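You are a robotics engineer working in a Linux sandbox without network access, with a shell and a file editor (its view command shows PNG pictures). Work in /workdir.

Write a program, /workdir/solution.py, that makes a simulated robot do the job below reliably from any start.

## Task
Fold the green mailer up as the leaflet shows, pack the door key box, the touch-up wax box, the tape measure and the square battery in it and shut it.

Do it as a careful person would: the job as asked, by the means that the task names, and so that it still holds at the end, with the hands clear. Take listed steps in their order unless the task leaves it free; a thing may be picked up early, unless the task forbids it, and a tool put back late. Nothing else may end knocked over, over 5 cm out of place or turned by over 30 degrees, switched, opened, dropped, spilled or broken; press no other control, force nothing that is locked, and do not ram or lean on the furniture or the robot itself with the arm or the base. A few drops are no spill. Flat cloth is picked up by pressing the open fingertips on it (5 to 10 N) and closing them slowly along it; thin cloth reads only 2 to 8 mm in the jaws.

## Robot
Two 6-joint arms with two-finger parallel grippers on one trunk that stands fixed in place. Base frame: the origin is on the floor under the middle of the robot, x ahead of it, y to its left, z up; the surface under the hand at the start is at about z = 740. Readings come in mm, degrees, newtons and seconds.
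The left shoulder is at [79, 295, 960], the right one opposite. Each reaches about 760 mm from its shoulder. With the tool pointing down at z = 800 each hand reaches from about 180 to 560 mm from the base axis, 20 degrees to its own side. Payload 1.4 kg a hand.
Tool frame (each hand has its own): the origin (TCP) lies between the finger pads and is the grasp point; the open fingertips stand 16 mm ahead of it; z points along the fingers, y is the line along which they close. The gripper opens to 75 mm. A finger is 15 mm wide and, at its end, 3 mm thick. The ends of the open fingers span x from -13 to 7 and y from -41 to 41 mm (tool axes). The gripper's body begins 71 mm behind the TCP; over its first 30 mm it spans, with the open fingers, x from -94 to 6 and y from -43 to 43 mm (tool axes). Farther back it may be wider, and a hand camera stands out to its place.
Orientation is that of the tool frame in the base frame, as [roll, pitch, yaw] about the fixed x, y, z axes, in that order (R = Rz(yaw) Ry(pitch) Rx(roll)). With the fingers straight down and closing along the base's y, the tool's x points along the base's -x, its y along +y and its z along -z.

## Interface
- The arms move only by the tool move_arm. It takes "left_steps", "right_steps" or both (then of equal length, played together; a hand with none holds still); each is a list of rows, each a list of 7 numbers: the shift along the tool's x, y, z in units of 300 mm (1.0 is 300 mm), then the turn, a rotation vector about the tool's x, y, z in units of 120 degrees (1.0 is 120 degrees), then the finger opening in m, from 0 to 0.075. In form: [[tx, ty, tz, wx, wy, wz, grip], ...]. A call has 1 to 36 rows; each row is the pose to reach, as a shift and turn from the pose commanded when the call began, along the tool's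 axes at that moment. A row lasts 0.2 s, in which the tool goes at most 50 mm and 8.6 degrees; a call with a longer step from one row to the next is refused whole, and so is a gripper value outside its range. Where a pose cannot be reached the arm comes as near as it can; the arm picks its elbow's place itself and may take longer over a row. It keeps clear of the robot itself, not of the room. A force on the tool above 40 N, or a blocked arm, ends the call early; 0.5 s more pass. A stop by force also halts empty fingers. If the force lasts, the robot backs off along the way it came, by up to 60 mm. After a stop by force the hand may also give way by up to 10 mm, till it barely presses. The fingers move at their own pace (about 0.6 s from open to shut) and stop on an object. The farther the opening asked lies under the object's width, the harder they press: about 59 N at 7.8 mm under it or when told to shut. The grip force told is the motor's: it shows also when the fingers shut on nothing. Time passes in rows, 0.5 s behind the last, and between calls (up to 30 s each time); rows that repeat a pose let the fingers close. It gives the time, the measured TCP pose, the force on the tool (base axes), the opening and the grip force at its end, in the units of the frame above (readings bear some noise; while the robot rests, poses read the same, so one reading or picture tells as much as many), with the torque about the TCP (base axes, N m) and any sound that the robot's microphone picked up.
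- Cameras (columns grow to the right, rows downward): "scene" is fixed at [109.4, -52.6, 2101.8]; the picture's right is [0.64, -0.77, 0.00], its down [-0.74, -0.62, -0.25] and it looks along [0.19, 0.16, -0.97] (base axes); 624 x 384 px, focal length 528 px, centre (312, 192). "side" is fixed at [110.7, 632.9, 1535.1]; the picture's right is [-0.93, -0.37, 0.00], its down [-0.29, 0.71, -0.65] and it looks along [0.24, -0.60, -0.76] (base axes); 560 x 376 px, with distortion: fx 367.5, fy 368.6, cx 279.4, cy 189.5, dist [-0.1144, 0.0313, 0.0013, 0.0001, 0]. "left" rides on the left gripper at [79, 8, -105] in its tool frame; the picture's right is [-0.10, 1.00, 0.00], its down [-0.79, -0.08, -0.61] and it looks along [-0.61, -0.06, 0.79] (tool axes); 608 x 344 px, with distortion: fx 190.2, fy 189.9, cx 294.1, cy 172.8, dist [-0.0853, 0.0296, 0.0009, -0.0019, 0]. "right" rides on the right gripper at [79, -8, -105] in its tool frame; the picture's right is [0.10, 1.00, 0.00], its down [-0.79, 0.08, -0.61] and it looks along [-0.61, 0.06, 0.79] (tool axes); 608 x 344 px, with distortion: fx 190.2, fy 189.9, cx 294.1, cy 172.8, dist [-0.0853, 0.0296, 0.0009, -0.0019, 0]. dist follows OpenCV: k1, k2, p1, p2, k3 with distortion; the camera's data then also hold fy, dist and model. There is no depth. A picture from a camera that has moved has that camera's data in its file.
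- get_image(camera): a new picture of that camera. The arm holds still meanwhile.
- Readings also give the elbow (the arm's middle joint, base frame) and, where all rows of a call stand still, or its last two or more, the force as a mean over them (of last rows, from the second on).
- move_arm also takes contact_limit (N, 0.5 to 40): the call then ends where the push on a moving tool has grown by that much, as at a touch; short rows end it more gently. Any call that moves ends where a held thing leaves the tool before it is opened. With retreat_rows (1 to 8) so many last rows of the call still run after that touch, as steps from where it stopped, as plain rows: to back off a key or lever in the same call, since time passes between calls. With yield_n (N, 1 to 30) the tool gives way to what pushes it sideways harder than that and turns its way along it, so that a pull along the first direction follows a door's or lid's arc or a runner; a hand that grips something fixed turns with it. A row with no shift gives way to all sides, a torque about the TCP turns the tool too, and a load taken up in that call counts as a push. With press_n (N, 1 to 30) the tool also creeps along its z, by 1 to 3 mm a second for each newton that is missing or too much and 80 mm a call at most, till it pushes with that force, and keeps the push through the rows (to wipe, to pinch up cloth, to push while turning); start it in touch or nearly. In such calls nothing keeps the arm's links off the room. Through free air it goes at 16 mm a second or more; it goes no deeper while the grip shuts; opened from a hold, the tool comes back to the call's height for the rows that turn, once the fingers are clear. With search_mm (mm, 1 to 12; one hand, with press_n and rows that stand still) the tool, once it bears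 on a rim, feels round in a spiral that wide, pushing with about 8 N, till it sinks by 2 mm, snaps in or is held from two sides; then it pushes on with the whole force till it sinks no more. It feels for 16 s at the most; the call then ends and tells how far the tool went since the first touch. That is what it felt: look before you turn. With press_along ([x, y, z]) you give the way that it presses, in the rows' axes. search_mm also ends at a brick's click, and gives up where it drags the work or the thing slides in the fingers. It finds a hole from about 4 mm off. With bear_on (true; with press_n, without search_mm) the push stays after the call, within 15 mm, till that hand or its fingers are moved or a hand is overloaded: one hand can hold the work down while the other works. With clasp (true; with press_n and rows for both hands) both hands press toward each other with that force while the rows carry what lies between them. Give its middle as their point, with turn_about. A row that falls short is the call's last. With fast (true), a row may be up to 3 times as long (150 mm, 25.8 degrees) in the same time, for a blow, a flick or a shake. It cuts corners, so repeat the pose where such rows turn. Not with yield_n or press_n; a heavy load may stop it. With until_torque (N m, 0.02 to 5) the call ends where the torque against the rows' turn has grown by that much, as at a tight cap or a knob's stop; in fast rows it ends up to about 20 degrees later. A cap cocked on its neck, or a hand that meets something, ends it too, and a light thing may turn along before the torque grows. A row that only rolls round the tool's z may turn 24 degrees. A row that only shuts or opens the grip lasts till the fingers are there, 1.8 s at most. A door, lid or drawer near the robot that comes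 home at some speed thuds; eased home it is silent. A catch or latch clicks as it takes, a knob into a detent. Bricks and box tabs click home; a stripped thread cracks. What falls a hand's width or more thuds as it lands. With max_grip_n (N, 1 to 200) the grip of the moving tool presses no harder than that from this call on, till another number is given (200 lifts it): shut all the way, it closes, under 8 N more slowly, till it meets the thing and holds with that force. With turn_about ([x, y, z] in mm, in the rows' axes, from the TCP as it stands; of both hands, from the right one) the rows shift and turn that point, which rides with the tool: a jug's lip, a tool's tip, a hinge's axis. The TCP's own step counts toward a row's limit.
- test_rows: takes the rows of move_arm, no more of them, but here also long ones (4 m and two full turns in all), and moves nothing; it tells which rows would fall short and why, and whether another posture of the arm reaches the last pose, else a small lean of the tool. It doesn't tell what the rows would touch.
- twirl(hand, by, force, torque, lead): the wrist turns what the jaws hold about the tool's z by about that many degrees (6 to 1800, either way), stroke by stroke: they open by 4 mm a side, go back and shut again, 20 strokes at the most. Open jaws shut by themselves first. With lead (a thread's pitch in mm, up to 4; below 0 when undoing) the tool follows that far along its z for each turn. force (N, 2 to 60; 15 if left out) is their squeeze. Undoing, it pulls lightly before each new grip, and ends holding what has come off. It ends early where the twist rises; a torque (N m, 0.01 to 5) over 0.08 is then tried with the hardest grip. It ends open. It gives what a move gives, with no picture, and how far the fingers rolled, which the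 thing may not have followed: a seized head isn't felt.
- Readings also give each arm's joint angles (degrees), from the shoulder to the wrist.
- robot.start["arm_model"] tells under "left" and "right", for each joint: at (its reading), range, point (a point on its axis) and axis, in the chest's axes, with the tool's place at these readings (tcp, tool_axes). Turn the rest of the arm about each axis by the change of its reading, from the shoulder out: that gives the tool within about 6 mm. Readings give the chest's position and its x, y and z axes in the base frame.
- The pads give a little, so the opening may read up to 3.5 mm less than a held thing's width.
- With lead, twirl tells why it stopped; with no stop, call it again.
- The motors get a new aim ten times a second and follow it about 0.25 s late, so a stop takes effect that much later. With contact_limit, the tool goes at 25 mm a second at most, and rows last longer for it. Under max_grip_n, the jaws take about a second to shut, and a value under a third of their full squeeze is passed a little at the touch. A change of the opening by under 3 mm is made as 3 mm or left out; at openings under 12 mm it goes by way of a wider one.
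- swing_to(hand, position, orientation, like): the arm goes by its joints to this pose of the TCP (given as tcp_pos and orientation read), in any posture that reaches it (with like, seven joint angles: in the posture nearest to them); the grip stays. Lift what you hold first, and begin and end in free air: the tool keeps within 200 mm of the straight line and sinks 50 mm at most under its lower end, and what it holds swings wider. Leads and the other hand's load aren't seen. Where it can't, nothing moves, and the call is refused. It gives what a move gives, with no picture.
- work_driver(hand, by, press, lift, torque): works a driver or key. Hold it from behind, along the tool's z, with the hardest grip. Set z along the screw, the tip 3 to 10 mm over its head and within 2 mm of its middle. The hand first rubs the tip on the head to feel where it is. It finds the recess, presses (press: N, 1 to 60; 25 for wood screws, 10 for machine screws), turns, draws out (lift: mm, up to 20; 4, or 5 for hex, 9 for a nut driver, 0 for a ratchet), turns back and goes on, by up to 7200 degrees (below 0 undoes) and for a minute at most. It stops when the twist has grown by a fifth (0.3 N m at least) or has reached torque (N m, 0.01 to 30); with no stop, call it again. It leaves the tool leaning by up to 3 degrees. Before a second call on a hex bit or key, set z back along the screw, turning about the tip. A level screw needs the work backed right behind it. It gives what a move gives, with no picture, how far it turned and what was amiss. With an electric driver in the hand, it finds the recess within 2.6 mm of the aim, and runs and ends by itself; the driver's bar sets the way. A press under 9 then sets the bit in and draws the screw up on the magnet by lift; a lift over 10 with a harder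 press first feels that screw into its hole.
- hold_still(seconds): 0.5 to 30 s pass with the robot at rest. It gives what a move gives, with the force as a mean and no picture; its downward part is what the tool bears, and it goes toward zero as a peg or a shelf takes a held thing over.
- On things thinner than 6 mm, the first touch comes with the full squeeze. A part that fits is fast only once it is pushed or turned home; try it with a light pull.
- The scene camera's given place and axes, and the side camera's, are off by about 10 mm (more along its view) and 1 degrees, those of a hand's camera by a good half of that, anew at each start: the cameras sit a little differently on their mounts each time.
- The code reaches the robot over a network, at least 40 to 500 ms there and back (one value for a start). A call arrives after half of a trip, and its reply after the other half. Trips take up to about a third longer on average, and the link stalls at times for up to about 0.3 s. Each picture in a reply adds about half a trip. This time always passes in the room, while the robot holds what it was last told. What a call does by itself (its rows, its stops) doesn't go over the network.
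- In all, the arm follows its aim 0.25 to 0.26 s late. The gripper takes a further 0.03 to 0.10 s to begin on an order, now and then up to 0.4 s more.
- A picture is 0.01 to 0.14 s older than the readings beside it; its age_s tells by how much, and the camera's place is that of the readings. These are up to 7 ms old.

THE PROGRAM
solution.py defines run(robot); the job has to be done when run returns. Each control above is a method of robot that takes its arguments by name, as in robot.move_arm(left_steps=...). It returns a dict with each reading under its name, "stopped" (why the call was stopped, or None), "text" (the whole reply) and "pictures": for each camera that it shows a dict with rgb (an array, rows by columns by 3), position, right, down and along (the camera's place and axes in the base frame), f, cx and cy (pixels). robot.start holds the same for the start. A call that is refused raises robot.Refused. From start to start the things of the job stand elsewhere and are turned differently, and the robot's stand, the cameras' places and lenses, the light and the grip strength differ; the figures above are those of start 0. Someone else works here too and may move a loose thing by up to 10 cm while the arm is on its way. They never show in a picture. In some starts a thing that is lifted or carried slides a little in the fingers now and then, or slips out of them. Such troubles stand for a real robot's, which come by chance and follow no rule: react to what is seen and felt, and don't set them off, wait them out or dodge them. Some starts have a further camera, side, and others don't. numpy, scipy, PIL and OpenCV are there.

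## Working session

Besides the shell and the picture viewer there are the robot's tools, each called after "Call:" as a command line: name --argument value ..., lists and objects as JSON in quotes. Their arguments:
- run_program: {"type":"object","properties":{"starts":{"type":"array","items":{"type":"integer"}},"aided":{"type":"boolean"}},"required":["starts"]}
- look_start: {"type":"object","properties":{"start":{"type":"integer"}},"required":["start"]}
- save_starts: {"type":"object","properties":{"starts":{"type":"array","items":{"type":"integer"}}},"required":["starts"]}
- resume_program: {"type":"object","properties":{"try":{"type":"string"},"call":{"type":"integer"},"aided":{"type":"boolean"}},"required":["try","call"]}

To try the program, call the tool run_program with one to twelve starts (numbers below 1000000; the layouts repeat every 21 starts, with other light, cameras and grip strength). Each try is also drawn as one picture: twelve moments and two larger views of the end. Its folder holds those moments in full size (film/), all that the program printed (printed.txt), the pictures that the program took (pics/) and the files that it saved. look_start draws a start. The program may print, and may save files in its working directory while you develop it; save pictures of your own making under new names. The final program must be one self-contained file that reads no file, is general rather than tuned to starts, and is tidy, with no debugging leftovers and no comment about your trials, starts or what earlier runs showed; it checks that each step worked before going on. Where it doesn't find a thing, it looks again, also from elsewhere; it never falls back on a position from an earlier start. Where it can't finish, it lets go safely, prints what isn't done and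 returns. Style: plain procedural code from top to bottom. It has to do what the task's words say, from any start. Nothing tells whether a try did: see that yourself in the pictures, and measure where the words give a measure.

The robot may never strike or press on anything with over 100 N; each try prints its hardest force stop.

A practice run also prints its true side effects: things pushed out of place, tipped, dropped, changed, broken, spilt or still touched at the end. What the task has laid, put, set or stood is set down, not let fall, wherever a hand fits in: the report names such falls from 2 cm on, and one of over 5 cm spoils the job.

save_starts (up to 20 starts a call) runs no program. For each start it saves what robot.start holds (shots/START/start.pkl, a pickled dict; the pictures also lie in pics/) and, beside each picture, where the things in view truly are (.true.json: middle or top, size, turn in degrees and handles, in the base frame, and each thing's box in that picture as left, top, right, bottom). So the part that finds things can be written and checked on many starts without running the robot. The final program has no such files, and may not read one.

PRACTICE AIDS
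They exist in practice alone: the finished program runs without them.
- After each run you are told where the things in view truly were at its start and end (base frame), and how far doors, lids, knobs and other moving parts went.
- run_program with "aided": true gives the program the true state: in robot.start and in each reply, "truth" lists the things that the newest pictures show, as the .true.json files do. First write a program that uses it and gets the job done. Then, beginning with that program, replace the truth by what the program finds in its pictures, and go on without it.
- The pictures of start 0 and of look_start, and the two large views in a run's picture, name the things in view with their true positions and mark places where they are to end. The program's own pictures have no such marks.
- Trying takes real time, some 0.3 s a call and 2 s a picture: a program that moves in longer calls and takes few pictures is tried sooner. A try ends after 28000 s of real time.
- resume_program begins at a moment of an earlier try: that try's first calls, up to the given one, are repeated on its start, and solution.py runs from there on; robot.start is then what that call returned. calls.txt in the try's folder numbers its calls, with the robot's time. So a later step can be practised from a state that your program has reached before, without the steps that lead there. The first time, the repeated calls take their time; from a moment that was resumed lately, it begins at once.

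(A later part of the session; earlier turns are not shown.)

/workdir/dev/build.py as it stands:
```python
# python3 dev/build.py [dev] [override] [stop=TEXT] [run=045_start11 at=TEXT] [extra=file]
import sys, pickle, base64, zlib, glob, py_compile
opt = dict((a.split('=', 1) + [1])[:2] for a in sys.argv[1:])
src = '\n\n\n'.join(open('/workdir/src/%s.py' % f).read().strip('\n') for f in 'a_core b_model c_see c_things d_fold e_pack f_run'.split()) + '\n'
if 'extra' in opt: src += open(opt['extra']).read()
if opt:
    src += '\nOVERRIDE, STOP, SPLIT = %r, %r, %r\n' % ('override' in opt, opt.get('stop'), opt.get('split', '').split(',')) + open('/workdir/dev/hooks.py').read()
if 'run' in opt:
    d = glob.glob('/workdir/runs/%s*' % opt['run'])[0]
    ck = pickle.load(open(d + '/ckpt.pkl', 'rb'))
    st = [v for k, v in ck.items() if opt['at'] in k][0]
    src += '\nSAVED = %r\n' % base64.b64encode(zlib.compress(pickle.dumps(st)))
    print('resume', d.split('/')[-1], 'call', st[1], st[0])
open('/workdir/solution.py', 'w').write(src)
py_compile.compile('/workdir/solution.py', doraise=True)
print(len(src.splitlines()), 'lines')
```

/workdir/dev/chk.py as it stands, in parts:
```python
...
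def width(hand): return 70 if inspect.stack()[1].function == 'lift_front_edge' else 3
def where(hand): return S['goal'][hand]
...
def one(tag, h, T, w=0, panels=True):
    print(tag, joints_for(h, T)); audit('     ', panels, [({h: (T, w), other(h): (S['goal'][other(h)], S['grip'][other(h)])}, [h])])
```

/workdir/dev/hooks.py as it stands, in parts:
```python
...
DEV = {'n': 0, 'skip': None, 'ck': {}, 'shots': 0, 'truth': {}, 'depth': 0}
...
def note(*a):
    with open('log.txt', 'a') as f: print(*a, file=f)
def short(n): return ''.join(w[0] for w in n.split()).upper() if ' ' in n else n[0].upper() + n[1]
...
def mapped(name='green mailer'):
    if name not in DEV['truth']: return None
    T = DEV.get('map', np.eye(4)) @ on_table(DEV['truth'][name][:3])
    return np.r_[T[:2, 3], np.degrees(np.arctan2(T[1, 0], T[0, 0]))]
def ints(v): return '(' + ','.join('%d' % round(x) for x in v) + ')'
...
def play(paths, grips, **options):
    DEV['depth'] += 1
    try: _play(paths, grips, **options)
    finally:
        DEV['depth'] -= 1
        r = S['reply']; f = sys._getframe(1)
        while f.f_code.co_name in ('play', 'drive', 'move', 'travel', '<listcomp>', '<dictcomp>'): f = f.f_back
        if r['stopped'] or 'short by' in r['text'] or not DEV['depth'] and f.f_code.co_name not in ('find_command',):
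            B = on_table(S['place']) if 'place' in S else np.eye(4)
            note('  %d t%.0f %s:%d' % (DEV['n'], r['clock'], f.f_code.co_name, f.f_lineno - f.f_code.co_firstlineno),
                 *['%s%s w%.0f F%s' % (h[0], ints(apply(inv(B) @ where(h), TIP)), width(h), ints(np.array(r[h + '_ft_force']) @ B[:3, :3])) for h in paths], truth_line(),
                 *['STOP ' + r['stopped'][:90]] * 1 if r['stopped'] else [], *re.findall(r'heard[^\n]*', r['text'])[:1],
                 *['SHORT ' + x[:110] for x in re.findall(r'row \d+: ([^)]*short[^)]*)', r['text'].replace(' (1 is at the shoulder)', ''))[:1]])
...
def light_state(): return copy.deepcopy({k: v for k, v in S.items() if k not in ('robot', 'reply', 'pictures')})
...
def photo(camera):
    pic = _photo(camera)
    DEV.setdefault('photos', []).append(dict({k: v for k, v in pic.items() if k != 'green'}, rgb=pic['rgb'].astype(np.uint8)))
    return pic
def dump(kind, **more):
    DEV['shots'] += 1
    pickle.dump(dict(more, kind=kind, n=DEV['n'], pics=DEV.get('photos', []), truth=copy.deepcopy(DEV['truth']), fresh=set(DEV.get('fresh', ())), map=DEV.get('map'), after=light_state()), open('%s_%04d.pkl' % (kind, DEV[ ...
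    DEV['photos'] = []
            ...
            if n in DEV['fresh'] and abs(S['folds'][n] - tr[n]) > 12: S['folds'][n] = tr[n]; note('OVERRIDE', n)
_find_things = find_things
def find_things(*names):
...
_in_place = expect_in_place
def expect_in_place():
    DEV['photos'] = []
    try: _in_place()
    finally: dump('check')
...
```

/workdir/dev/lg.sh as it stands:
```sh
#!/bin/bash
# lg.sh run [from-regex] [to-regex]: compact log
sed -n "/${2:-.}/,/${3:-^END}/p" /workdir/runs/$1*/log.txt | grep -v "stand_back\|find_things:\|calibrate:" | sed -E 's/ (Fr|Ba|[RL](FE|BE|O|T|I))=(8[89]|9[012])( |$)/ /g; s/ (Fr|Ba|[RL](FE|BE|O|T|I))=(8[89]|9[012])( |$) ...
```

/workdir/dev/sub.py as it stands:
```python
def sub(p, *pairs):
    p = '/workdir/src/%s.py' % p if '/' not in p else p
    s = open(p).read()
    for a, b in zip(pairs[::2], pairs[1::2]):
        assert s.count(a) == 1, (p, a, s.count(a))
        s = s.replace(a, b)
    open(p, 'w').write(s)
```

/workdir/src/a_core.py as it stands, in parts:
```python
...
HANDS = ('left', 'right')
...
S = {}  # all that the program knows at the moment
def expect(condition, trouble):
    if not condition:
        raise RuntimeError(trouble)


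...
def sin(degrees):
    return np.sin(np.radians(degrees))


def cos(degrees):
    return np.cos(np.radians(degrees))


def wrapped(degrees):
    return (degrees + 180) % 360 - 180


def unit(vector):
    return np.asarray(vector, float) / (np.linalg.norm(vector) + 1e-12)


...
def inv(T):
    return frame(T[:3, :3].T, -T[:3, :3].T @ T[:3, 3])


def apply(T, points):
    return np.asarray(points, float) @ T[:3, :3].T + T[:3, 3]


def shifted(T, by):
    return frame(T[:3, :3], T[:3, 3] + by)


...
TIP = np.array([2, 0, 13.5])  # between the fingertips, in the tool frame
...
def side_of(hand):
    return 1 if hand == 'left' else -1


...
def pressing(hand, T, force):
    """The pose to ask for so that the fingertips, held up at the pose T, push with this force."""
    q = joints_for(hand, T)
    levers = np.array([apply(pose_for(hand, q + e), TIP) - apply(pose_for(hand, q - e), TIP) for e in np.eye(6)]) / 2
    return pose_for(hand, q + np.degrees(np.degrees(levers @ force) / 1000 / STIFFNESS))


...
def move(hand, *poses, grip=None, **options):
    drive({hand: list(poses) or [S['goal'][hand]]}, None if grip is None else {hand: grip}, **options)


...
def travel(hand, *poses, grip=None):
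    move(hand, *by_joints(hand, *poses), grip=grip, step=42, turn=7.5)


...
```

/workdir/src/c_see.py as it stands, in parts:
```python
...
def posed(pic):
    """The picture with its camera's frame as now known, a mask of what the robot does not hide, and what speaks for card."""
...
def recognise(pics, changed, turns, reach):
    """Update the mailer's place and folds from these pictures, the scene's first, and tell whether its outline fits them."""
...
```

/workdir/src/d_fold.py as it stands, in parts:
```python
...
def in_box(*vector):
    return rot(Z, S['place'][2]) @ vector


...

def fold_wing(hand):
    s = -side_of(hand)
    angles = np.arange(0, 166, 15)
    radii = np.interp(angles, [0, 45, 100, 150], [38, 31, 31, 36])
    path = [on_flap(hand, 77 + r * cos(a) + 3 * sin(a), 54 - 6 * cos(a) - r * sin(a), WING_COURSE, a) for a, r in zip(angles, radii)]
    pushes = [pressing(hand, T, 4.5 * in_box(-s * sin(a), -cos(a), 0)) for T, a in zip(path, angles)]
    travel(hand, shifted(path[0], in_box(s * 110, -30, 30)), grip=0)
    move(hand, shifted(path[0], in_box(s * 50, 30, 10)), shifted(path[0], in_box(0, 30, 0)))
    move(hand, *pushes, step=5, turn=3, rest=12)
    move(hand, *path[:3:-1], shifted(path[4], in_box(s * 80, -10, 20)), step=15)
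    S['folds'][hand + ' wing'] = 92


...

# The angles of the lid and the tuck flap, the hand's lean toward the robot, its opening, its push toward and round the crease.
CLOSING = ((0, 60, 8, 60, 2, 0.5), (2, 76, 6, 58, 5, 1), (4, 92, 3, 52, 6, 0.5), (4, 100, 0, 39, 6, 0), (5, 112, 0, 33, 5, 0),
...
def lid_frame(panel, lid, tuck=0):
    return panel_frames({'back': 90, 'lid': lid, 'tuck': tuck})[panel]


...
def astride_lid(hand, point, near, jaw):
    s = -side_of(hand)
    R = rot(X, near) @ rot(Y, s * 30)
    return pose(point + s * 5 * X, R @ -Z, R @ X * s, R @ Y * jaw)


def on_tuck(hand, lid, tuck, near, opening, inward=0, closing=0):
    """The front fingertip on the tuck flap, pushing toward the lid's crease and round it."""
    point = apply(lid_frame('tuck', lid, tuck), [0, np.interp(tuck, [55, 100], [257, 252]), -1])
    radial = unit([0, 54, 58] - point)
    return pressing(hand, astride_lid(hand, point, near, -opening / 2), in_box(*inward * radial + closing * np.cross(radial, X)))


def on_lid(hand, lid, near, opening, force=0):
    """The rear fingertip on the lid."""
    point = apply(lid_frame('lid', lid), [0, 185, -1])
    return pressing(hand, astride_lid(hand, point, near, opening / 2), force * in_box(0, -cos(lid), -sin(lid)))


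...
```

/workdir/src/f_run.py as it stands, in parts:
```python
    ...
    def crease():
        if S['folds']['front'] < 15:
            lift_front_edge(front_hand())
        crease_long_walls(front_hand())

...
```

```bash
cd /workdir; sed -n 314,400p dev/act.py; echo; W=220 dev/lg.sh 047 | head -70; ls runs/042* runs/043*; grep -v "^$" runs/043*/log.txt | tail -40 | cut -c1-220
```

```text
def lid_frame(panel, lid, tuck=0):
    return panel_frames({'back': 90, 'lid': lid, 'tuck': tuck})[panel]


def holding_tuck(hand, lid, tuck, out=0, slant=12):
    s = -side_of(hand)
    return pose([s * (44 + out), 246, CARD / 2], [-s * cos(slant), -sin(slant), 0], -Y, box=S['box'] @ lid_frame('tuck', lid, tuck))


def crease_tuck(hand):
    move(hand, holding_tuck(hand, 0, 0, 130), holding_tuck(hand, 0, 0, 50), grip=50)
    move(hand, holding_tuck(hand, 0, 0), step=12)
    move(hand, grip=0, rest=3); state('tuck taken', hand)
    path = [holding_tuck(hand, -a / 7, a) for a in range(10, 121, 5)]
    path = [T for T in path if joints_for(hand, T)[1] > 2]
    move(hand, *path, turn=4, rest=15); state('tuck %d' % (5 + 5 * len(path)), hand)
    move(hand, *path[:7:-1], holding_tuck(hand, 0, 55), turn=5)
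    move(hand, grip=24, rest=1)
    move(hand, holding_tuck(hand, 0, 55, 120)); state('tuck off', hand)


def astride_lid(hand, point, near, jaw):
    s = -side_of(hand)
    R = rot(X, near) @ rot(Y, s * 30)
    return pose(point + s * 5 * X, R @ -Z, R @ X * s, R @ Y * jaw)


def on_tuck(hand, lid, tuck, near, opening, inward=0, closing=0):
    """The front fingertip on the tuck flap, pushing toward the lid's crease and round it."""
    point = apply(lid_frame('tuck', lid, tuck), [0, np.interp(tuck, [55, 100], [257, 252]), -1])
    radial = unit([0, 54, 58] - point)
    return pressing(hand, astride_lid(hand, point, near, -opening / 2), in_box(inward * radial + closing * np.cross(radial, X)))


def on_lid(hand, lid, near, opening, force=0):
    """The rear fingertip on the lid."""
    point = apply(lid_frame('lid', lid), [0, 185, -1])
    return pressing(hand, astride_lid(hand, point, near, opening / 2), in_box([0, -cos(lid), -sin(lid)]) * force)


CLOSING = ((0, 60, 8, 60, 2, 0.5), (2, 76, 6, 58, 5, 1), (4, 92, 3, 52, 6, 0.5), (4, 100, 0, 39, 6, 0), (5, 115, 0, 32, 5, 0), (6, 130, 0, 27, 4, 0.5),
           (20, 130, 8, 27, 3, 2), (35, 130, 18, 27, 2.5, 2), (50, 130, 29, 27, 1.5, 2), (62, 130, 37, 27, 1, 2), (71, 130, 43, 27, 0.5, 2))


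def shut_lid(hand):
    start = on_tuck(hand, 0, 52, 10, 60)
    travel(hand, shifted(start, in_box([-side_of(hand) * 150, -30, 30])), grip=60)
    move(hand, shifted(start, 25 * Z), shifted(start, 8 * Z)); state('over tuck', hand)
    for row in CLOSING:
        move(hand, on_tuck(hand, *row), grip=row[3], step=6, turn=3); state('lid %d %d' % row[:2], hand)
    for lid, near, opening, force in ((72, 25, 42, 3), (74, 10, 56, 4), (80, 0, 66, 6), (90, 0, 66, 10)):
        move(hand, on_lid(hand, lid, near, opening, force), grip=opening, step=5, turn=3); state('lid %d' % lid, hand)
    move(hand, rest=15)
    move(hand, on_lid(hand, 90, 0, 66), shifted(on_lid(hand, 90, 0, 66), 60 * Z), step=8); state('shut', hand)
    drive({h: [rest_pose(h)] for h in HANDS}); state('away')

ATTEMPT shutting the lid call 433 t1019
434 t1022 release_front:3 l(-43,-55,38) w3 F(2,7,-2) box(390,0,-91) LW=98 LT=88 
435 t1024 release_front:4 l(-43,-55,38) w44 F(-1,1,-3) box(390,0,-91) LW=98 LT=88 
436 t1026 release_front:5 l(-133,-76,117) w44 F(1,4,0) box(390,0,-91) Tu=49 RW=98 LW=98 LI=91
SURVEY 440 (386,1,-90) err [-3.9  0.8  0.6] Tu=45/49 RFE=83 LFE=80 LBE=80 RW=91/98 LW=103/98 RO=93/90 LO=90/90 RT=83/92 LT=75/88 RI=88/88 LI=94/91 cpu 1.0
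441 t1036 shut_lid:4 r(155,22,224) w60 F(0,6,2) box(390,0,-91) Tu=49 RW=98 LW=98 LT=88 
442 t1039 shut_lid:5 r(3,53,219) w60 F(5,-6,-2) box(390,0,-91) Tu=49 RW=98 LW=98 RI=88
444 t1041 shut_lid:7 r(7,52,205) w60 F(-2,3,1) box(390,0,-91) Tu=49 RW=98 LW=98 RI=88
445 t1042 shut_lid:9 r(10,43,181) w60 F(-1,-1,2) box(390,0,-91) Tu=49 RW=98 LW=98 RI=88
446 t1044 shut_lid:9 r(14,38,165) w57 F(-1,0,4) box(390,0,-91) Tu=49 RW=98 LW=98 RI=88
447 t1046 shut_lid:9 r(13,52,162) w51 F(4,-4,5) box(390,0,-91) Li=-5 Tu=49 RW=98 LW=98 RI=88
448 t1048 shut_lid:9 r(12,58,163) w39 F(4,-6,5) box(390,0,-91) Li=-6 Tu=49 RW=98 LW=98 RI=88
449 t1050 shut_lid:9 r(11,42,144) w31 F(0,1,4) box(389,1,-91) Tu=36 RW=98 LW=98 RI=88
450 t1052 shut_lid:9 r(12,40,141) w28 F(-3,8,5) box(387,2,-92) Tu=33 RW=98 LW=98 RI=88
451 t1054 shut_lid:9 r(10,23,138) w28 F(-3,7,5) box(385,2,-91) Li=10 Tu=33 RW=98 LW=98 RI=88
452 t1055 shut_lid:9 r(9,8,130) w29 F(-1,3,6) box(384,2,-91) Li=21 Tu=33 RW=98 LW=98 RI=88
453 t1057 shut_lid:9 r(9,-5,120) w29 F(1,2,8) box(384,2,-91) Li=33 Tu=34 RW=98 LW=98 RI=88
454 t1059 shut_lid:9 r(3,-9,107) w29 F(2,-1,11) box(392,8,-90) Li=45 Tu=31 RW=98 LW=98 RI=88
455 t1060 shut_lid:9 r(1,-12,96) w30 F(2,-2,12) box(397,10,-90) Li=54 Tu=28 RW=98 LW=98 RI=88
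456 t1063 shut_lid:11 r(-2,-16,94) w42 F(1,-1,5) box(397,11,-90) Li=55 Tu=7 RW=97 LW=98 RI=88
457 t1065 shut_lid:11 r(-2,-23,95) w54 F(4,-4,10) box(397,11,-90) Li=55 RW=96 LW=98 RI=88
458 t1067 shut_lid:11 r(-3,-25,95) w65 F(5,-3,12) box(397,11,-90) Li=56 Tu=-8 RW=96 LW=98 RI=88
459 t1069 shut_lid:11 r(-9,-18,86) w65 F(2,-1,20) box(397,11,-90) Li=56 Tu=-15 RW=95 LW=98 RI=88
460 t1073 shut_lid:12 r(-9,-18,85) w65 F(3,-1,17) box(397,11,-90) Li=56 Tu=-16 RW=94 LW=98 RI=88
461 t1078 shut_lid:13 r(5,-51,117) w67 F(0,1,-4) box(351,0,-92) Li=35 RW=94 LW=98 RI=88
SURVEY 465 (351,-2,-91) err [ 0.5  0.  -0.1] Li=26 RFE=83/90 LFE=80 LBE=80 RW=91/94 LW=103/98 RO=93/90 LO=90/90 RT=83/91 LT=75/88 RI=88/88 LI=94/91 cpu 1.8
466 t1090 take_front:4 r(136,-87,117) w54 F(0,4,0) box(350,-2,-91) Li=26 RW=94 LW=98 
467 t1092 take_front:5 r(47,-63,80) w54 F(3,-4,1) box(350,-2,-91) Li=26 RW=95 LW=98 
469 t1094 take_front:7 r(46,-64,36) w54 F(0,-1,3) box(358,-2,-87) Li=35 RW=99 
470 t1096 take_front:8 r(45,-57,38) w3 F(2,-4,2) box(346,-4,-91) Li=32 RW=98 
471 t1099 slide_to_work:5 r(44,-15,38) w3 F(2,-6,1) box(386,-3,-90) Li=32 RW=98 
472 t1101 take_front:12 r(47,-61,36) w3 F(1,-8,12) box(386,-3,-90) Li=33 RW=99 
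SURVEY 474 (388,-2,-88) err [2.2 0.9 1.6] Fr=90/90 Ba=89/88 Li=32/33 RFE=83 LFE=80/90 LBE=80 RW=91/99 LW=103 RO=93/90 RT=83/91 LT=75 RI=88/88 LI=94/91 cpu 0.6
475 t1105 release_front:3 r(44,-53,38) w3 F(-2,1,-2) box(387,-3,-89) Li=33 RW=99 LI=91
476 t1107 release_front:4 r(43,-54,39) w44 F(-3,4,-2) box(400,-3,-82) Li=32 RW=102 LI=91
477 t1109 release_front:5 r(133,-76,118) w44 F(-1,4,1) box(399,-3,-83) Li=29 RW=98 LW=98 RI=88
SURVEY 481 (399,-4,-83) err [ 0.3 -0.9 -0. ] Li=30/29 RFE=83 LFE=80 LBE=80 RW=91/98 LW=103/98 RO=93/90 LO=90/90 RT=83/91 LT=75/88 RI=88/88 LI=94/91 cpu 1.1
482 t1121 shut_lid:4 r(156,-43,202) w60 F(2,5,2) box(399,-3,-83) Li=29 RW=98 LW=98 LT=88 
483 t1123 shut_lid:5 r(5,-14,193) w60 F(3,-4,-1) box(399,-3,-83) Li=29 RW=98 LW=98 RI=88
485 t1125 shut_lid:7 r(7,-13,177) w60 F(-1,-1,1) box(399,-3,-83) Li=29 RW=98 LW=98 RI=88
486 t1127 shut_lid:9 r(8,-12,159) w60 F(0,-1,1) box(399,-3,-83) Li=29 RW=98 LW=98 RI=88
487 t1128 shut_lid:9 r(15,-8,140) w57 F(2,-5,-1) box(399,-3,-83) Li=29 RW=98 LW=98 RI=88
488 t1130 shut_lid:9 r(15,6,135) w53 F(3,-6,0) box(399,-3,-83) Li=29 RW=98 LW=98 RI=88
489 t1132 shut_lid:9 r(13,10,136) w41 F(3,-6,1) box(399,-3,-83) Li=28 RW=98 LW=98 RI=88
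490 t1133 shut_lid:9 r(12,11,135) w32 F(3,-6,5) box(399,-3,-83) Li=30 RW=98 LW=98 RI=88
491 t1134 shut_lid:9 r(11,8,129) w29 F(3,-7,2) box(406,0,-81) Li=34 RW=98 LW=98 RI=88
492 t1137 shut_lid:9 r(8,-3,120) w29 F(2,-1,4) box(407,0,-82) Li=42 Tu=-10 RW=98 LW=98 RI=88
493 t1138 shut_lid:9 r(9,-10,112) w27 F(-2,5,1) box(408,0,-82) Li=49 Tu=-18 RW=98 LW=98 RI=88
494 t1141 shut_lid:9 r(8,-17,102) w27 F(-1,4,4) box(407,0,-82) Li=55 Tu=-9 RW=97 LW=98 RI=88
495 t1142 shut_lid:9 r(6,-17,98) w27 F(1,-2,9) box(409,1,-83) Li=56 Tu=6 RW=96 LW=98 RI=88
496 t1144 shut_lid:9 r(2,-12,94) w27 F(3,-2,11) box(413,6,-82) Li=57 Tu=18 RW=93 LW=98 RI=88
497 t1146 shut_lid:11 r(-2,-14,95) w43 F(3,-2,5) box(418,10,-82) Li=57 Tu=3 RW=93 LW=98 RI=88
498 t1148 shut_lid:11 r(-2,-19,94) w56 F(3,-2,7) box(418,10,-82) Li=57 RW=92 LW=98 RI=88
499 t1150 shut_lid:11 r(-3,-20,93) w66 F(2,-3,10) box(418,10,-82) Li=58 Tu=-5 RW=92 LW=98 RI=88
500 t1152 shut_lid:11 r(-7,-9,81) w67 F(2,1,14) box(418,10,-82) Li=59 Tu=-15 RW=89 LW=98 RI=89
501 t1156 shut_lid:12 r(-5,-22,66) w67 F(-1,3,9) box(413,6,-82) Li=79 Tu=-51 RW=88 LW=98 RI=89
503 t1160 shut_lid:13 r(7,-50,118) w66 F(1,1,-3) box(389,-1,-84) Li=50 Tu=-8 RW=89 LW=98 RI=89
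SURVEY 511 (389,-2,-83) err [ 0.7 -0.1  0.1] Li=43/41 Tu=-11/-8 RFE=83 LFE=80 LBE=80 RW=91/89 LW=103/98 RO=93/90 LO=90/90 RT=83/90 LT=75/88 RI=88/89 LI=94/91 cpu 1.8
512 t1183 shut_lid:4 r(157,-66,183) w60 F(1,4,2) box(388,-2,-83) Li=41 Tu=-8 RW=89 LW=98 LT=88 
513 t1185 shut_lid:5 r(5,-34,178) w60 F(4,-3,-1) box(388,-2,-83) Li=41 Tu=-8 RW=89 LW=98 RI=89
515 t1187 shut_lid:7 r(7,-34,160) w60 F(0,-1,3) box(388,-2,-83) Li=41 Tu=-8 RW=89 LW=98 RI=89
516 t1188 shut_lid:9 r(9,-30,145) w60 F(2,-4,0) box(388,-2,-83) Li=41 Tu=-8 RW=89 LW=98 RI=89
517 t1190 shut_lid:9 r(14,-18,132) w57 F(3,-4,-1) box(388,-2,-83) Li=41 Tu=-8 RW=89 LW=98 RI=89
518 t1192 shut_lid:9 r(14,-3,129) w53 F(3,-6,-1) box(388,-2,-83) Li=41 Tu=-8 RW=89 LW=98 RI=89
519 t1193 shut_lid:9 r(12,2,129) w41 F(2,-4,2) box(389,-2,-83) Li=42 Tu=-8 RW=89 LW=98 RI=89
520 t1195 shut_lid:9 r(9,0,122) w32 F(2,-6,2) box(394,1,-82) Li=45 Tu=-6 RW=89 LW=98 RI=89
521 t1196 shut_lid:9 r(10,-3,115) w29 F(3,-6,0) box(398,3,-82) Li=47 Tu=-5 RW=89 LW=98 RI=89
522 t1199 shut_lid:9 r(8,-11,109) w28 F(1,-1,3) box(398,3,-82) Li=52 Tu=-12 RW=89 LW=98 RI=89
523 t1200 shut_lid:9 r(8,-13,106) w28 F(-2,3,3) box(398,3,-82) Li=54 Tu=-15 RW=89 LW=98 RI=89
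524 t1201 shut_lid:9 r(9,-21,97) w28 F(-2,5,-1) box(397,2,-82) Li=61 Tu=-17 RW=89 LW=98 RI=89
runs/042_start11:
calls.txt
ckpt.pkl
film
film.png
log.txt
printed.txt
solution.py

runs/043_start11:
calls.txt
ckpt.pkl
film
film.png
log.txt
printed.txt
solution.py
over tuck r[ 15  51 217] w60 F[-1  2  2] box(422,-6,0;-95,0) BW=89 LFE=90 LLW=94 LWT=89 RIW=96 RLW=100 ROW=90 RWT=83 TF=52 
lid 0 60 r[ 17  48 187] w60 F[-1  1  3] box(422,-6,0;-95,0) BW=90 FW=90 LLW=94 LWT=89 RIW=96 RLW=100 ROW=90 RWT=83 TF=58 lid=4 
lid 2 76 r[ 18  41 170] w57 F[ 1 -1  3] box(422,-6,0;-95,0) BW=90 FW=90 LLW=94 LWT=89 RIW=96 RLW=100 ROW=90 RWT=83 TF=83 lid=5 
lid 4 92 r[ 19  40 161] w52 F[ 2 -4  4] box(422,-6,0;-95,0) BW=90 FW=90 LLW=94 LWT=89 RIW=96 RLW=100 ROW=90 RWT=83 TF=97 lid=5 
lid 4 100 r[ 19  36 152] w39 F[ 4 -9  1] box(422,-6,0;-95,0) BW=90 FW=90 LLW=94 LWT=89 RIW=96 RLW=100 ROW=90 RWT=83 TF=110 lid=5 
lid 5 115 r[ 18  29 147] w33 F[-4  6  5] box(422,-6,0;-95,0) BW=90 FW=90 LLW=94 LWT=89 RIW=96 RLW=100 ROW=90 RWT=83 TF=116 lid=7 
lid 6 130 r[ 16  26 145] w28 F[ 0  2 10] box(427,-6,0;-95,0) BW=90 FW=90 LLW=94 LWT=89 RIW=96 RLW=100 ROW=90 RWT=83 TF=116 lid=13 
lid 20 130 r[ 15  10 140] w28 F[-1  4  7] box(427,-6,0;-95,0) BW=91 FW=90 LLW=94 LWT=89 RIW=96 RLW=100 ROW=90 RWT=83 TF=116 lid=22 
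lid 35 130 r[ 14 -10 118] w27 F[-2  2  3] box(431,-5,1;-95,0) BW=91 FW=90 LLW=94 LWT=89 RIW=96 RLW=100 ROW=90 RWT=83 TF=116 lid=44 
lid 50 130 r[ 12 -10 111] w27 F[ 0 -1  1] box(439,-5,0;-95,0) BW=91 FW=90 LLW=94 LWT=89 RIW=96 RLW=100 ROW=90 RWT=83 TF=112 lid=50 stopped in row 1 (right hand): the held thing left the tool;
lid 62 130 r[ 11 -27  75] w27 F[-1  0  4] box(441,-4,0;-95,0) BW=91 FW=90 LLW=94 LWT=89 RIW=96 RLW=100 ROW=90 RWT=83 TF=101 lid=77 
lid 71 130 r[ 11 -25  76] w27 F[1 0 0] box(443,-3,0;-95,0) BW=91 FW=90 LLW=94 LWT=89 RIW=96 RLW=100 ROW=90 RWT=83 TF=100 lid=77 stopped in row 1 (right hand): the held thing left the tool;
lid 72 r[  9 -40  69] w42 F[ 3 -4  2] box(438,-4,1;-96,0) FW=90 LFE=90 LLW=94 LWT=89 RIW=96 RLW=100 ROW=90 RWT=83 TF=98 lid=81 
lid 74 r[ 11 -50  69] w56 F[ 2 -3  4] box(433,-5,1;-97,0) FW=90 LFE=90 LLW=94 LWT=89 RIW=96 RLW=100 ROW=90 RWT=83 TF=96 lid=83 
lid 80 r[ 14 -59  62] w66 F[ 4 -5  4] box(427,-7,0;-97,0) FW=89 LFE=90 LLW=94 LWT=89 RIW=96 RLW=100 ROW=90 RWT=83 TF=88 lid=91 
lid 90 r[ 14 -60  59] w65 F[ 1  0 17] box(426,-7,0;-97,0) FW=89 LFE=90 LLW=94 LWT=89 RIW=96 RLW=100 ROW=90 RWT=83 TF=88 lid=92 
shut r[  6 -52 115] w66 F[ 0  0 -3] box(428,-6,0;-97,0) FW=89 LFE=90 LLW=94 LWT=89 RIW=96 RLW=100 ROW=90 RWT=83 TF=88 lid=92 
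away box(428,-6,0;-97,0) LFE=90 LIW=91 LLW=94 LOW=90 LWT=89 RIW=96 RLW=100 ROW=90 RWT=83 lid=92 
CKPT shut 264
```

```bash
cd /workdir; cat dev/sub.py; cat dev/off.py; cat tmp/c1.py | head -60; cat tmp/v4.py
```

```text
def sub(p, *pairs):
    p = '/workdir/src/%s.py' % p if '/' not in p else p
    s = open(p).read()
    for a, b in zip(pairs[::2], pairs[1::2]):
        assert s.count(a) == 1, (p, a, s.count(a))
        s = s.replace(a, b)
    open(p, 'w').write(s)
# offline helpers on hook pickles
import pickle, glob, sys, copy, time
for f in 'a_core b_model c_see c_things d_fold e_pack f_run'.split(): exec(open('/workdir/src/%s.py' % f).read())
np.set_printoptions(precision=1, suppress=True, linewidth=220)
def short(n): return ''.join(w[0] for w in n.split()).upper() if ' ' in n else n[0].upper() + n[1]
def load(path, when='after'):
    d = pickle.load(open(path, 'rb')); S.clear(); S.update(copy.deepcopy(d.get(when) or d['after']))
    for p in d['pics']:
        p['rgb'] = p['rgb'].astype(np.float32); p['green'] = green_share(p['rgb'])
    return d
def mapped(d, name='green mailer'):
    if name not in d['truth']: return None
    T = (np.eye(4) if d['map'] is None else d['map']) @ on_table(d['truth'][name][:3])
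    return np.r_[T[:2, 3], np.degrees(np.arctan2(T[1, 0], T[0, 0]))]
def view(pic, gamma=0.6, scale=2, crop=None, lines=(), mask=True):
    im = (255 * (pic['rgb'] / 255) ** gamma).astype(np.uint8)
    if mask and 'clear' in pic: im = (im * (0.65 + 0.35 * pic['clear'][..., None])).astype(np.uint8)
    im = cv2.resize(im, None, fx=scale, fy=scale, interpolation=cv2.INTER_CUBIC)
    for pts, col in lines:
        cv2.polylines(im, [np.round(8 * ((project(pic, pic['camera'], pts)[0] + 0.5) * scale - 0.5)).astype(np.int32)], True, col, 1, cv2.LINE_AA, 3)
    if crop is not None:
        c, w, h = crop
        x, y = ((project(pic, pic['camera'], c)[0] + 0.5) * scale).astype(int)
        im = np.pad(im, ((2000, 2000), (2000, 2000), (0, 0)))[2000 + y - h // 2:2000 + y + h // 2, 2000 + x - w // 2:2000 + x + w // 2]
    return np.ascontiguousarray(im)
def thing_line(name, place, col, z=THICK): return apply(on_table(place), np.array([(1, 1, 0), (1, -1, 0), (-1, -1, 0), (-1, 1, 0)]) * [*np.divide(SIZE[name], 2), 0] + z * Z), col
def box_lines(place, folds, col=(255, 255, 0), only=None):
    F = panel_frames(folds)
    return [(apply(on_table(place) @ F[n], np.pad(np.array(PANELS[n][3], float), ((0, 0), (0, 1))) + CARD / 2 * Z), col) for n in PANELS if only is None or n in only]
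def sheet(ims, cols, path='/workdir/tmp/m.png', tags=None):
    h, w = max(i.shape[0] for i in ims), max(i.shape[1] for i in ims)
    out = np.zeros((h * -(-len(ims) // cols), w * cols, 3), np.uint8)
    for k, im in enumerate(ims):
        im = im if im.ndim == 3 else np.repeat(np.clip(im * 255, 0, 255).astype(np.uint8)[..., None], 3, 2)
        im = im.copy()
        if tags: cv2.putText(im, str(tags[k]), (3, 12), 0, 0.42, (255, 255, 255), 1, cv2.LINE_AA)
        out[k // cols * h:k // cols * h + im.shape[0], k % cols * w:k % cols * w + im.shape[1]] = im
    cv2.imwrite(path, out[..., ::-1])
SRC='a_core b_model d_fold'
exec(open('/workdir/dev/chk.py').read())
def st(f,*a):
    print(f.__name__,*a); f(*a)
def back(): stand_back(*[h for h in HANDS if h!=S['holder']])
S['place']=np.array([360,40,180.])
st(lift_front_edge,'left'); st(crease_long_walls,'left'); back(); st(overfold_long_walls,'left'); back(); st(turn_mailer,'right'); back()
st(take_front,'right',83); st(fold_ear,'left','back'); st(fold_ear,'left','front'); back(); release_front(); back()
st(take_front,'left',83); st(fold_ear,'right','back'); st(fold_ear,'right','front'); back(); S['folds']['back']=68
travel('right',from_side('right',200,-5,110,50))
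for f in right_back_wall,get_under_flap,crease_wall_top,right_back_wall,roll_side_wall,seat_side_wall,press_side_wall: st(f,'right')
back(); release_front(); back(); st(take_front,'right',90); travel('left',from_side('left',200,-5,110,50))
for f in get_under_flap,crease_wall_top,roll_side_wall,seat_side_wall,press_side_wall: st(f,'left')
back(); st(crease_tuck,'left'); back(); st(fold_wing,'left'); back(); release_front(); back(); st(take_front,'left',90); st(fold_wing,'right'); back(); release_front(); back(); st(shut_lid,'right'); back()
print(S['time'])
exec(open('/workdir/dev/off.py').read())
ims=[]
for pat in sys.argv[1:]:
  for f in sorted(glob.glob('runs/'+pat)):
    d=load(f); sc=posed(d['pics'][-1]); pl=rough_place(sc,S['place'],S['folds'],range(-24,25,4),130)
    print(f,S['place'],pl,mapped(d),agreement([sc],pl,S['folds']),agreement([sc],S['place'],S['folds']))
    ims.append(view(sc,scale=3,crop=(apply(on_table(S['place']),[0,10,50]),600,500),lines=box_lines(S['place'],S['folds'])+box_lines(pl,S['folds'],(255,0,0))))
sheet(ims[:4],2)
```

```bash
cd /workdir; cat > tmp/e.py <<'EOF'
exec(open('dev/sub.py').read())
s=open('src/d_fold.py').read()
a=s.index('# The angles of the lid and the tuck flap, the hand'); b=s.index('def lid_frame')
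s=s[:a]+'''# The angles of the lid and the tuck flap, the fingertip's distance from the flap's crease, the hand's lean toward the robot,
# its opening, and its push toward and round the lid's crease.
TUCKING = ((0, 60, 33, 8, 60, 2, 0.5), (1, 76, 32, 6, 58, 5, 0.5), (3, 92, 33, 3, 52, 6, 0.5))
CLOSING = ((4, 100, 34, 0, 39, 6, 0), (5, 112, 35, 0, 33, 5, 0), (6, 120, 35, 0, 28, 4, 0.5), (20, 120, 35, 8, 28, 3, 2),
           (35, 120, 35, 18, 28, 2.5, 2), (50, 120, 35, 29, 28, 1.5, 2), (62, 120, 35, 37, 28, 1, 2), (71, 120, 35, 43, 28, 0.5, 2))


'''+s[b:]
a=s.index('def on_tuck'); b=s.index('def on_lid')
s=s[:a]+'''def on_tuck(hand, lid, tuck, radius, near, opening, inward=0, closing=0):
    """The front fingertip on the tuck flap, pushing toward the lid's crease and round it."""
    point = apply(lid_frame('tuck', lid, tuck), [0, 216.5 + radius, -1])
    radial = unit([0, 54, 58] - point)
    return pressing(hand, astride_lid(hand, point, near, -opening / 2), in_box(*inward * radial + closing * np.cross(radial, X)))


'''+s[b:]
a=s.index('def shut_lid')
s=s[:a]+'''def press_tuck(hand):
    """Put the open fingers astride the lid's top and press the tuck flap level with the front one."""
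    def above(height):
        lid = S['folds']['lid']
        return shifted(on_tuck(hand, lid, 60, 33, 8 + 0.58 * lid, 60), height * in_box(0, -sin(lid), cos(lid)))

    travel(hand, shifted(above(40), in_box(-side_of(hand) * 150, -30, 0)), grip=60)
    move(hand, above(36), max_grip_n=9, rest=1)
    glance('lid', 'tuck')
    ajar = S['folds']['lid']
    move(hand, above(32), above(14), step=8)
    for lid, tuck, radius, near, opening, *push in TUCKING:
        move(hand, on_tuck(hand, ajar + lid, tuck, radius, near + 0.58 * ajar, opening, *push), grip=opening, step=6, turn=3)
    glance('lid', 'tuck')
    expect(S['folds']['tuck'] > 70, 'the finger missed the tuck flap')
    return ajar


def shut_lid(hand):
    """Pinch the tuck flap against the lid, lead it in behind the front wall and press the lid home."""
    ajar = press_tuck(hand)
    for lid, tuck, radius, near, opening, *push in CLOSING:
        ahead = ajar if lid < 10 else max(0, ajar + 6 - lid)
        move(hand, on_tuck(hand, lid + ahead, tuck, radius, near + 0.58 * ahead, opening, *push), grip=opening, step=6, turn=3)
    for lid, near, opening, force in ((72, 25, 42, 3), (74, 10, 56, 4), (80, 0, 66, 6), (90, 0, 66, 10)):
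        move(hand, on_lid(hand, lid, near, opening, force), grip=opening, step=5, turn=3)
    move(hand, rest=15, max_grip_n=200)
    move(hand, on_lid(hand, 90, 0, 66), shifted(on_lid(hand, 90, 0, 66), 60 * Z), step=8)
    S['folds'].update(lid=91, tuck=89)
'''
open('src/d_fold.py','w').write(s)
sub('d_fold','def fold_wing(hand):\n    s = -side_of(hand)\n    angles = np.arange(0, 166, 15)','def fold_wing(hand):\n    s = -side_of(hand)\n    angles = np.linspace(0, 152 if S[\'folds\'][hand + \' wing\'] < 30 else 168, 12)',
 "S['folds'][hand + ' wing'] = 92","S['folds'][hand + ' wing'] = 90")
sub('c_see','def expect_in_place():','''def glance(*changed):
    """Note the mailer's place and the changed folds from all three cameras, with the hands where they are."""
    pics = [posed(photo(camera)) for camera in ('scene', *HANDS)]
    expect(recognise(pics, changed, range(-24, 25, 4), 130), 'the mailer is not to be made out')


def expect_in_place():''')
sub('/workdir/dev/hooks.py','_find_things = find_things','''_glance = glance
def glance(*changed):
    before = light_state(); DEV['photos'] = []
    try: _glance(*changed)
    finally:
        dump('glance', before=before, changed=changed); tr = DEV['truth']
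        note('GLANCE', DEV['n'], ints(S['place']), 'err', wrapped(S['place'] - mapped()) if tr else '', ' '.join('%s=%.0f/%.0f' % (short(n), S['folds'][n], tr.get(n, 0)) for n in changed))
_find_things = find_things''',
"*['%s%s w%.0f F%s' % (h[0], ints(apply(inv(B) @ where(h), TIP)), width(h), ints(","*['%s%s w%.0f%s F%s' % (h[0], ints(apply(inv(B) @ where(h), TIP)), width(h), '/%.0f' % r[h + '_grasp_force'] if 2 < r[h + '_grasp_force'] < 30 else '', ints(")
EOF
python3 tmp/e.py; grep -n "expect_in_place\|survey" dev/chk.py; python3 dev/build.py dev
```

```text
50:def expect_in_place(): pass
51:def survey(*a): pass
1712 lines
```

```bash
cd /workdir; echo "def glance(*a): S['folds']['tuck']=max(S['folds']['tuck'],80)" >> dev/chk.py; python3 tmp/c1.py 2>&1 | tail -30
```

```text
roll_side_wall right
seat_side_wall right
   seat_side_wall:285 (2 rows): pair 19
   seat_side_wall:285 (2 rows): pair 20
press_side_wall right
   press_side_wall:296 (6 rows): R body~table -3
take_front right 90
get_under_flap left
crease_wall_top left
   crease_wall_top:264 (17 rows): L body~table 1
roll_side_wall left
seat_side_wall left
   seat_side_wall:285 (2 rows): pair 7
   seat_side_wall:286 (4 rows): pair 14
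   seat_side_wall:285 (2 rows): pair 8
   seat_side_wall:286 (4 rows): pair 12
   seat_side_wall:285 (2 rows): pair 8
   seat_side_wall:286 (4 rows): pair 13
   seat_side_wall:285 (2 rows): pair 8
   seat_side_wall:286 (4 rows): pair 13
press_side_wall left
   press_side_wall:296 (6 rows): L body~table -3
crease_tuck left
   crease_tuck:324 (17 rows): L J3 3
   crease_tuck:325 (8 rows): L J3 3
fold_wing left
take_front left 90
fold_wing right
shut_lid right
685.8000000000004
```

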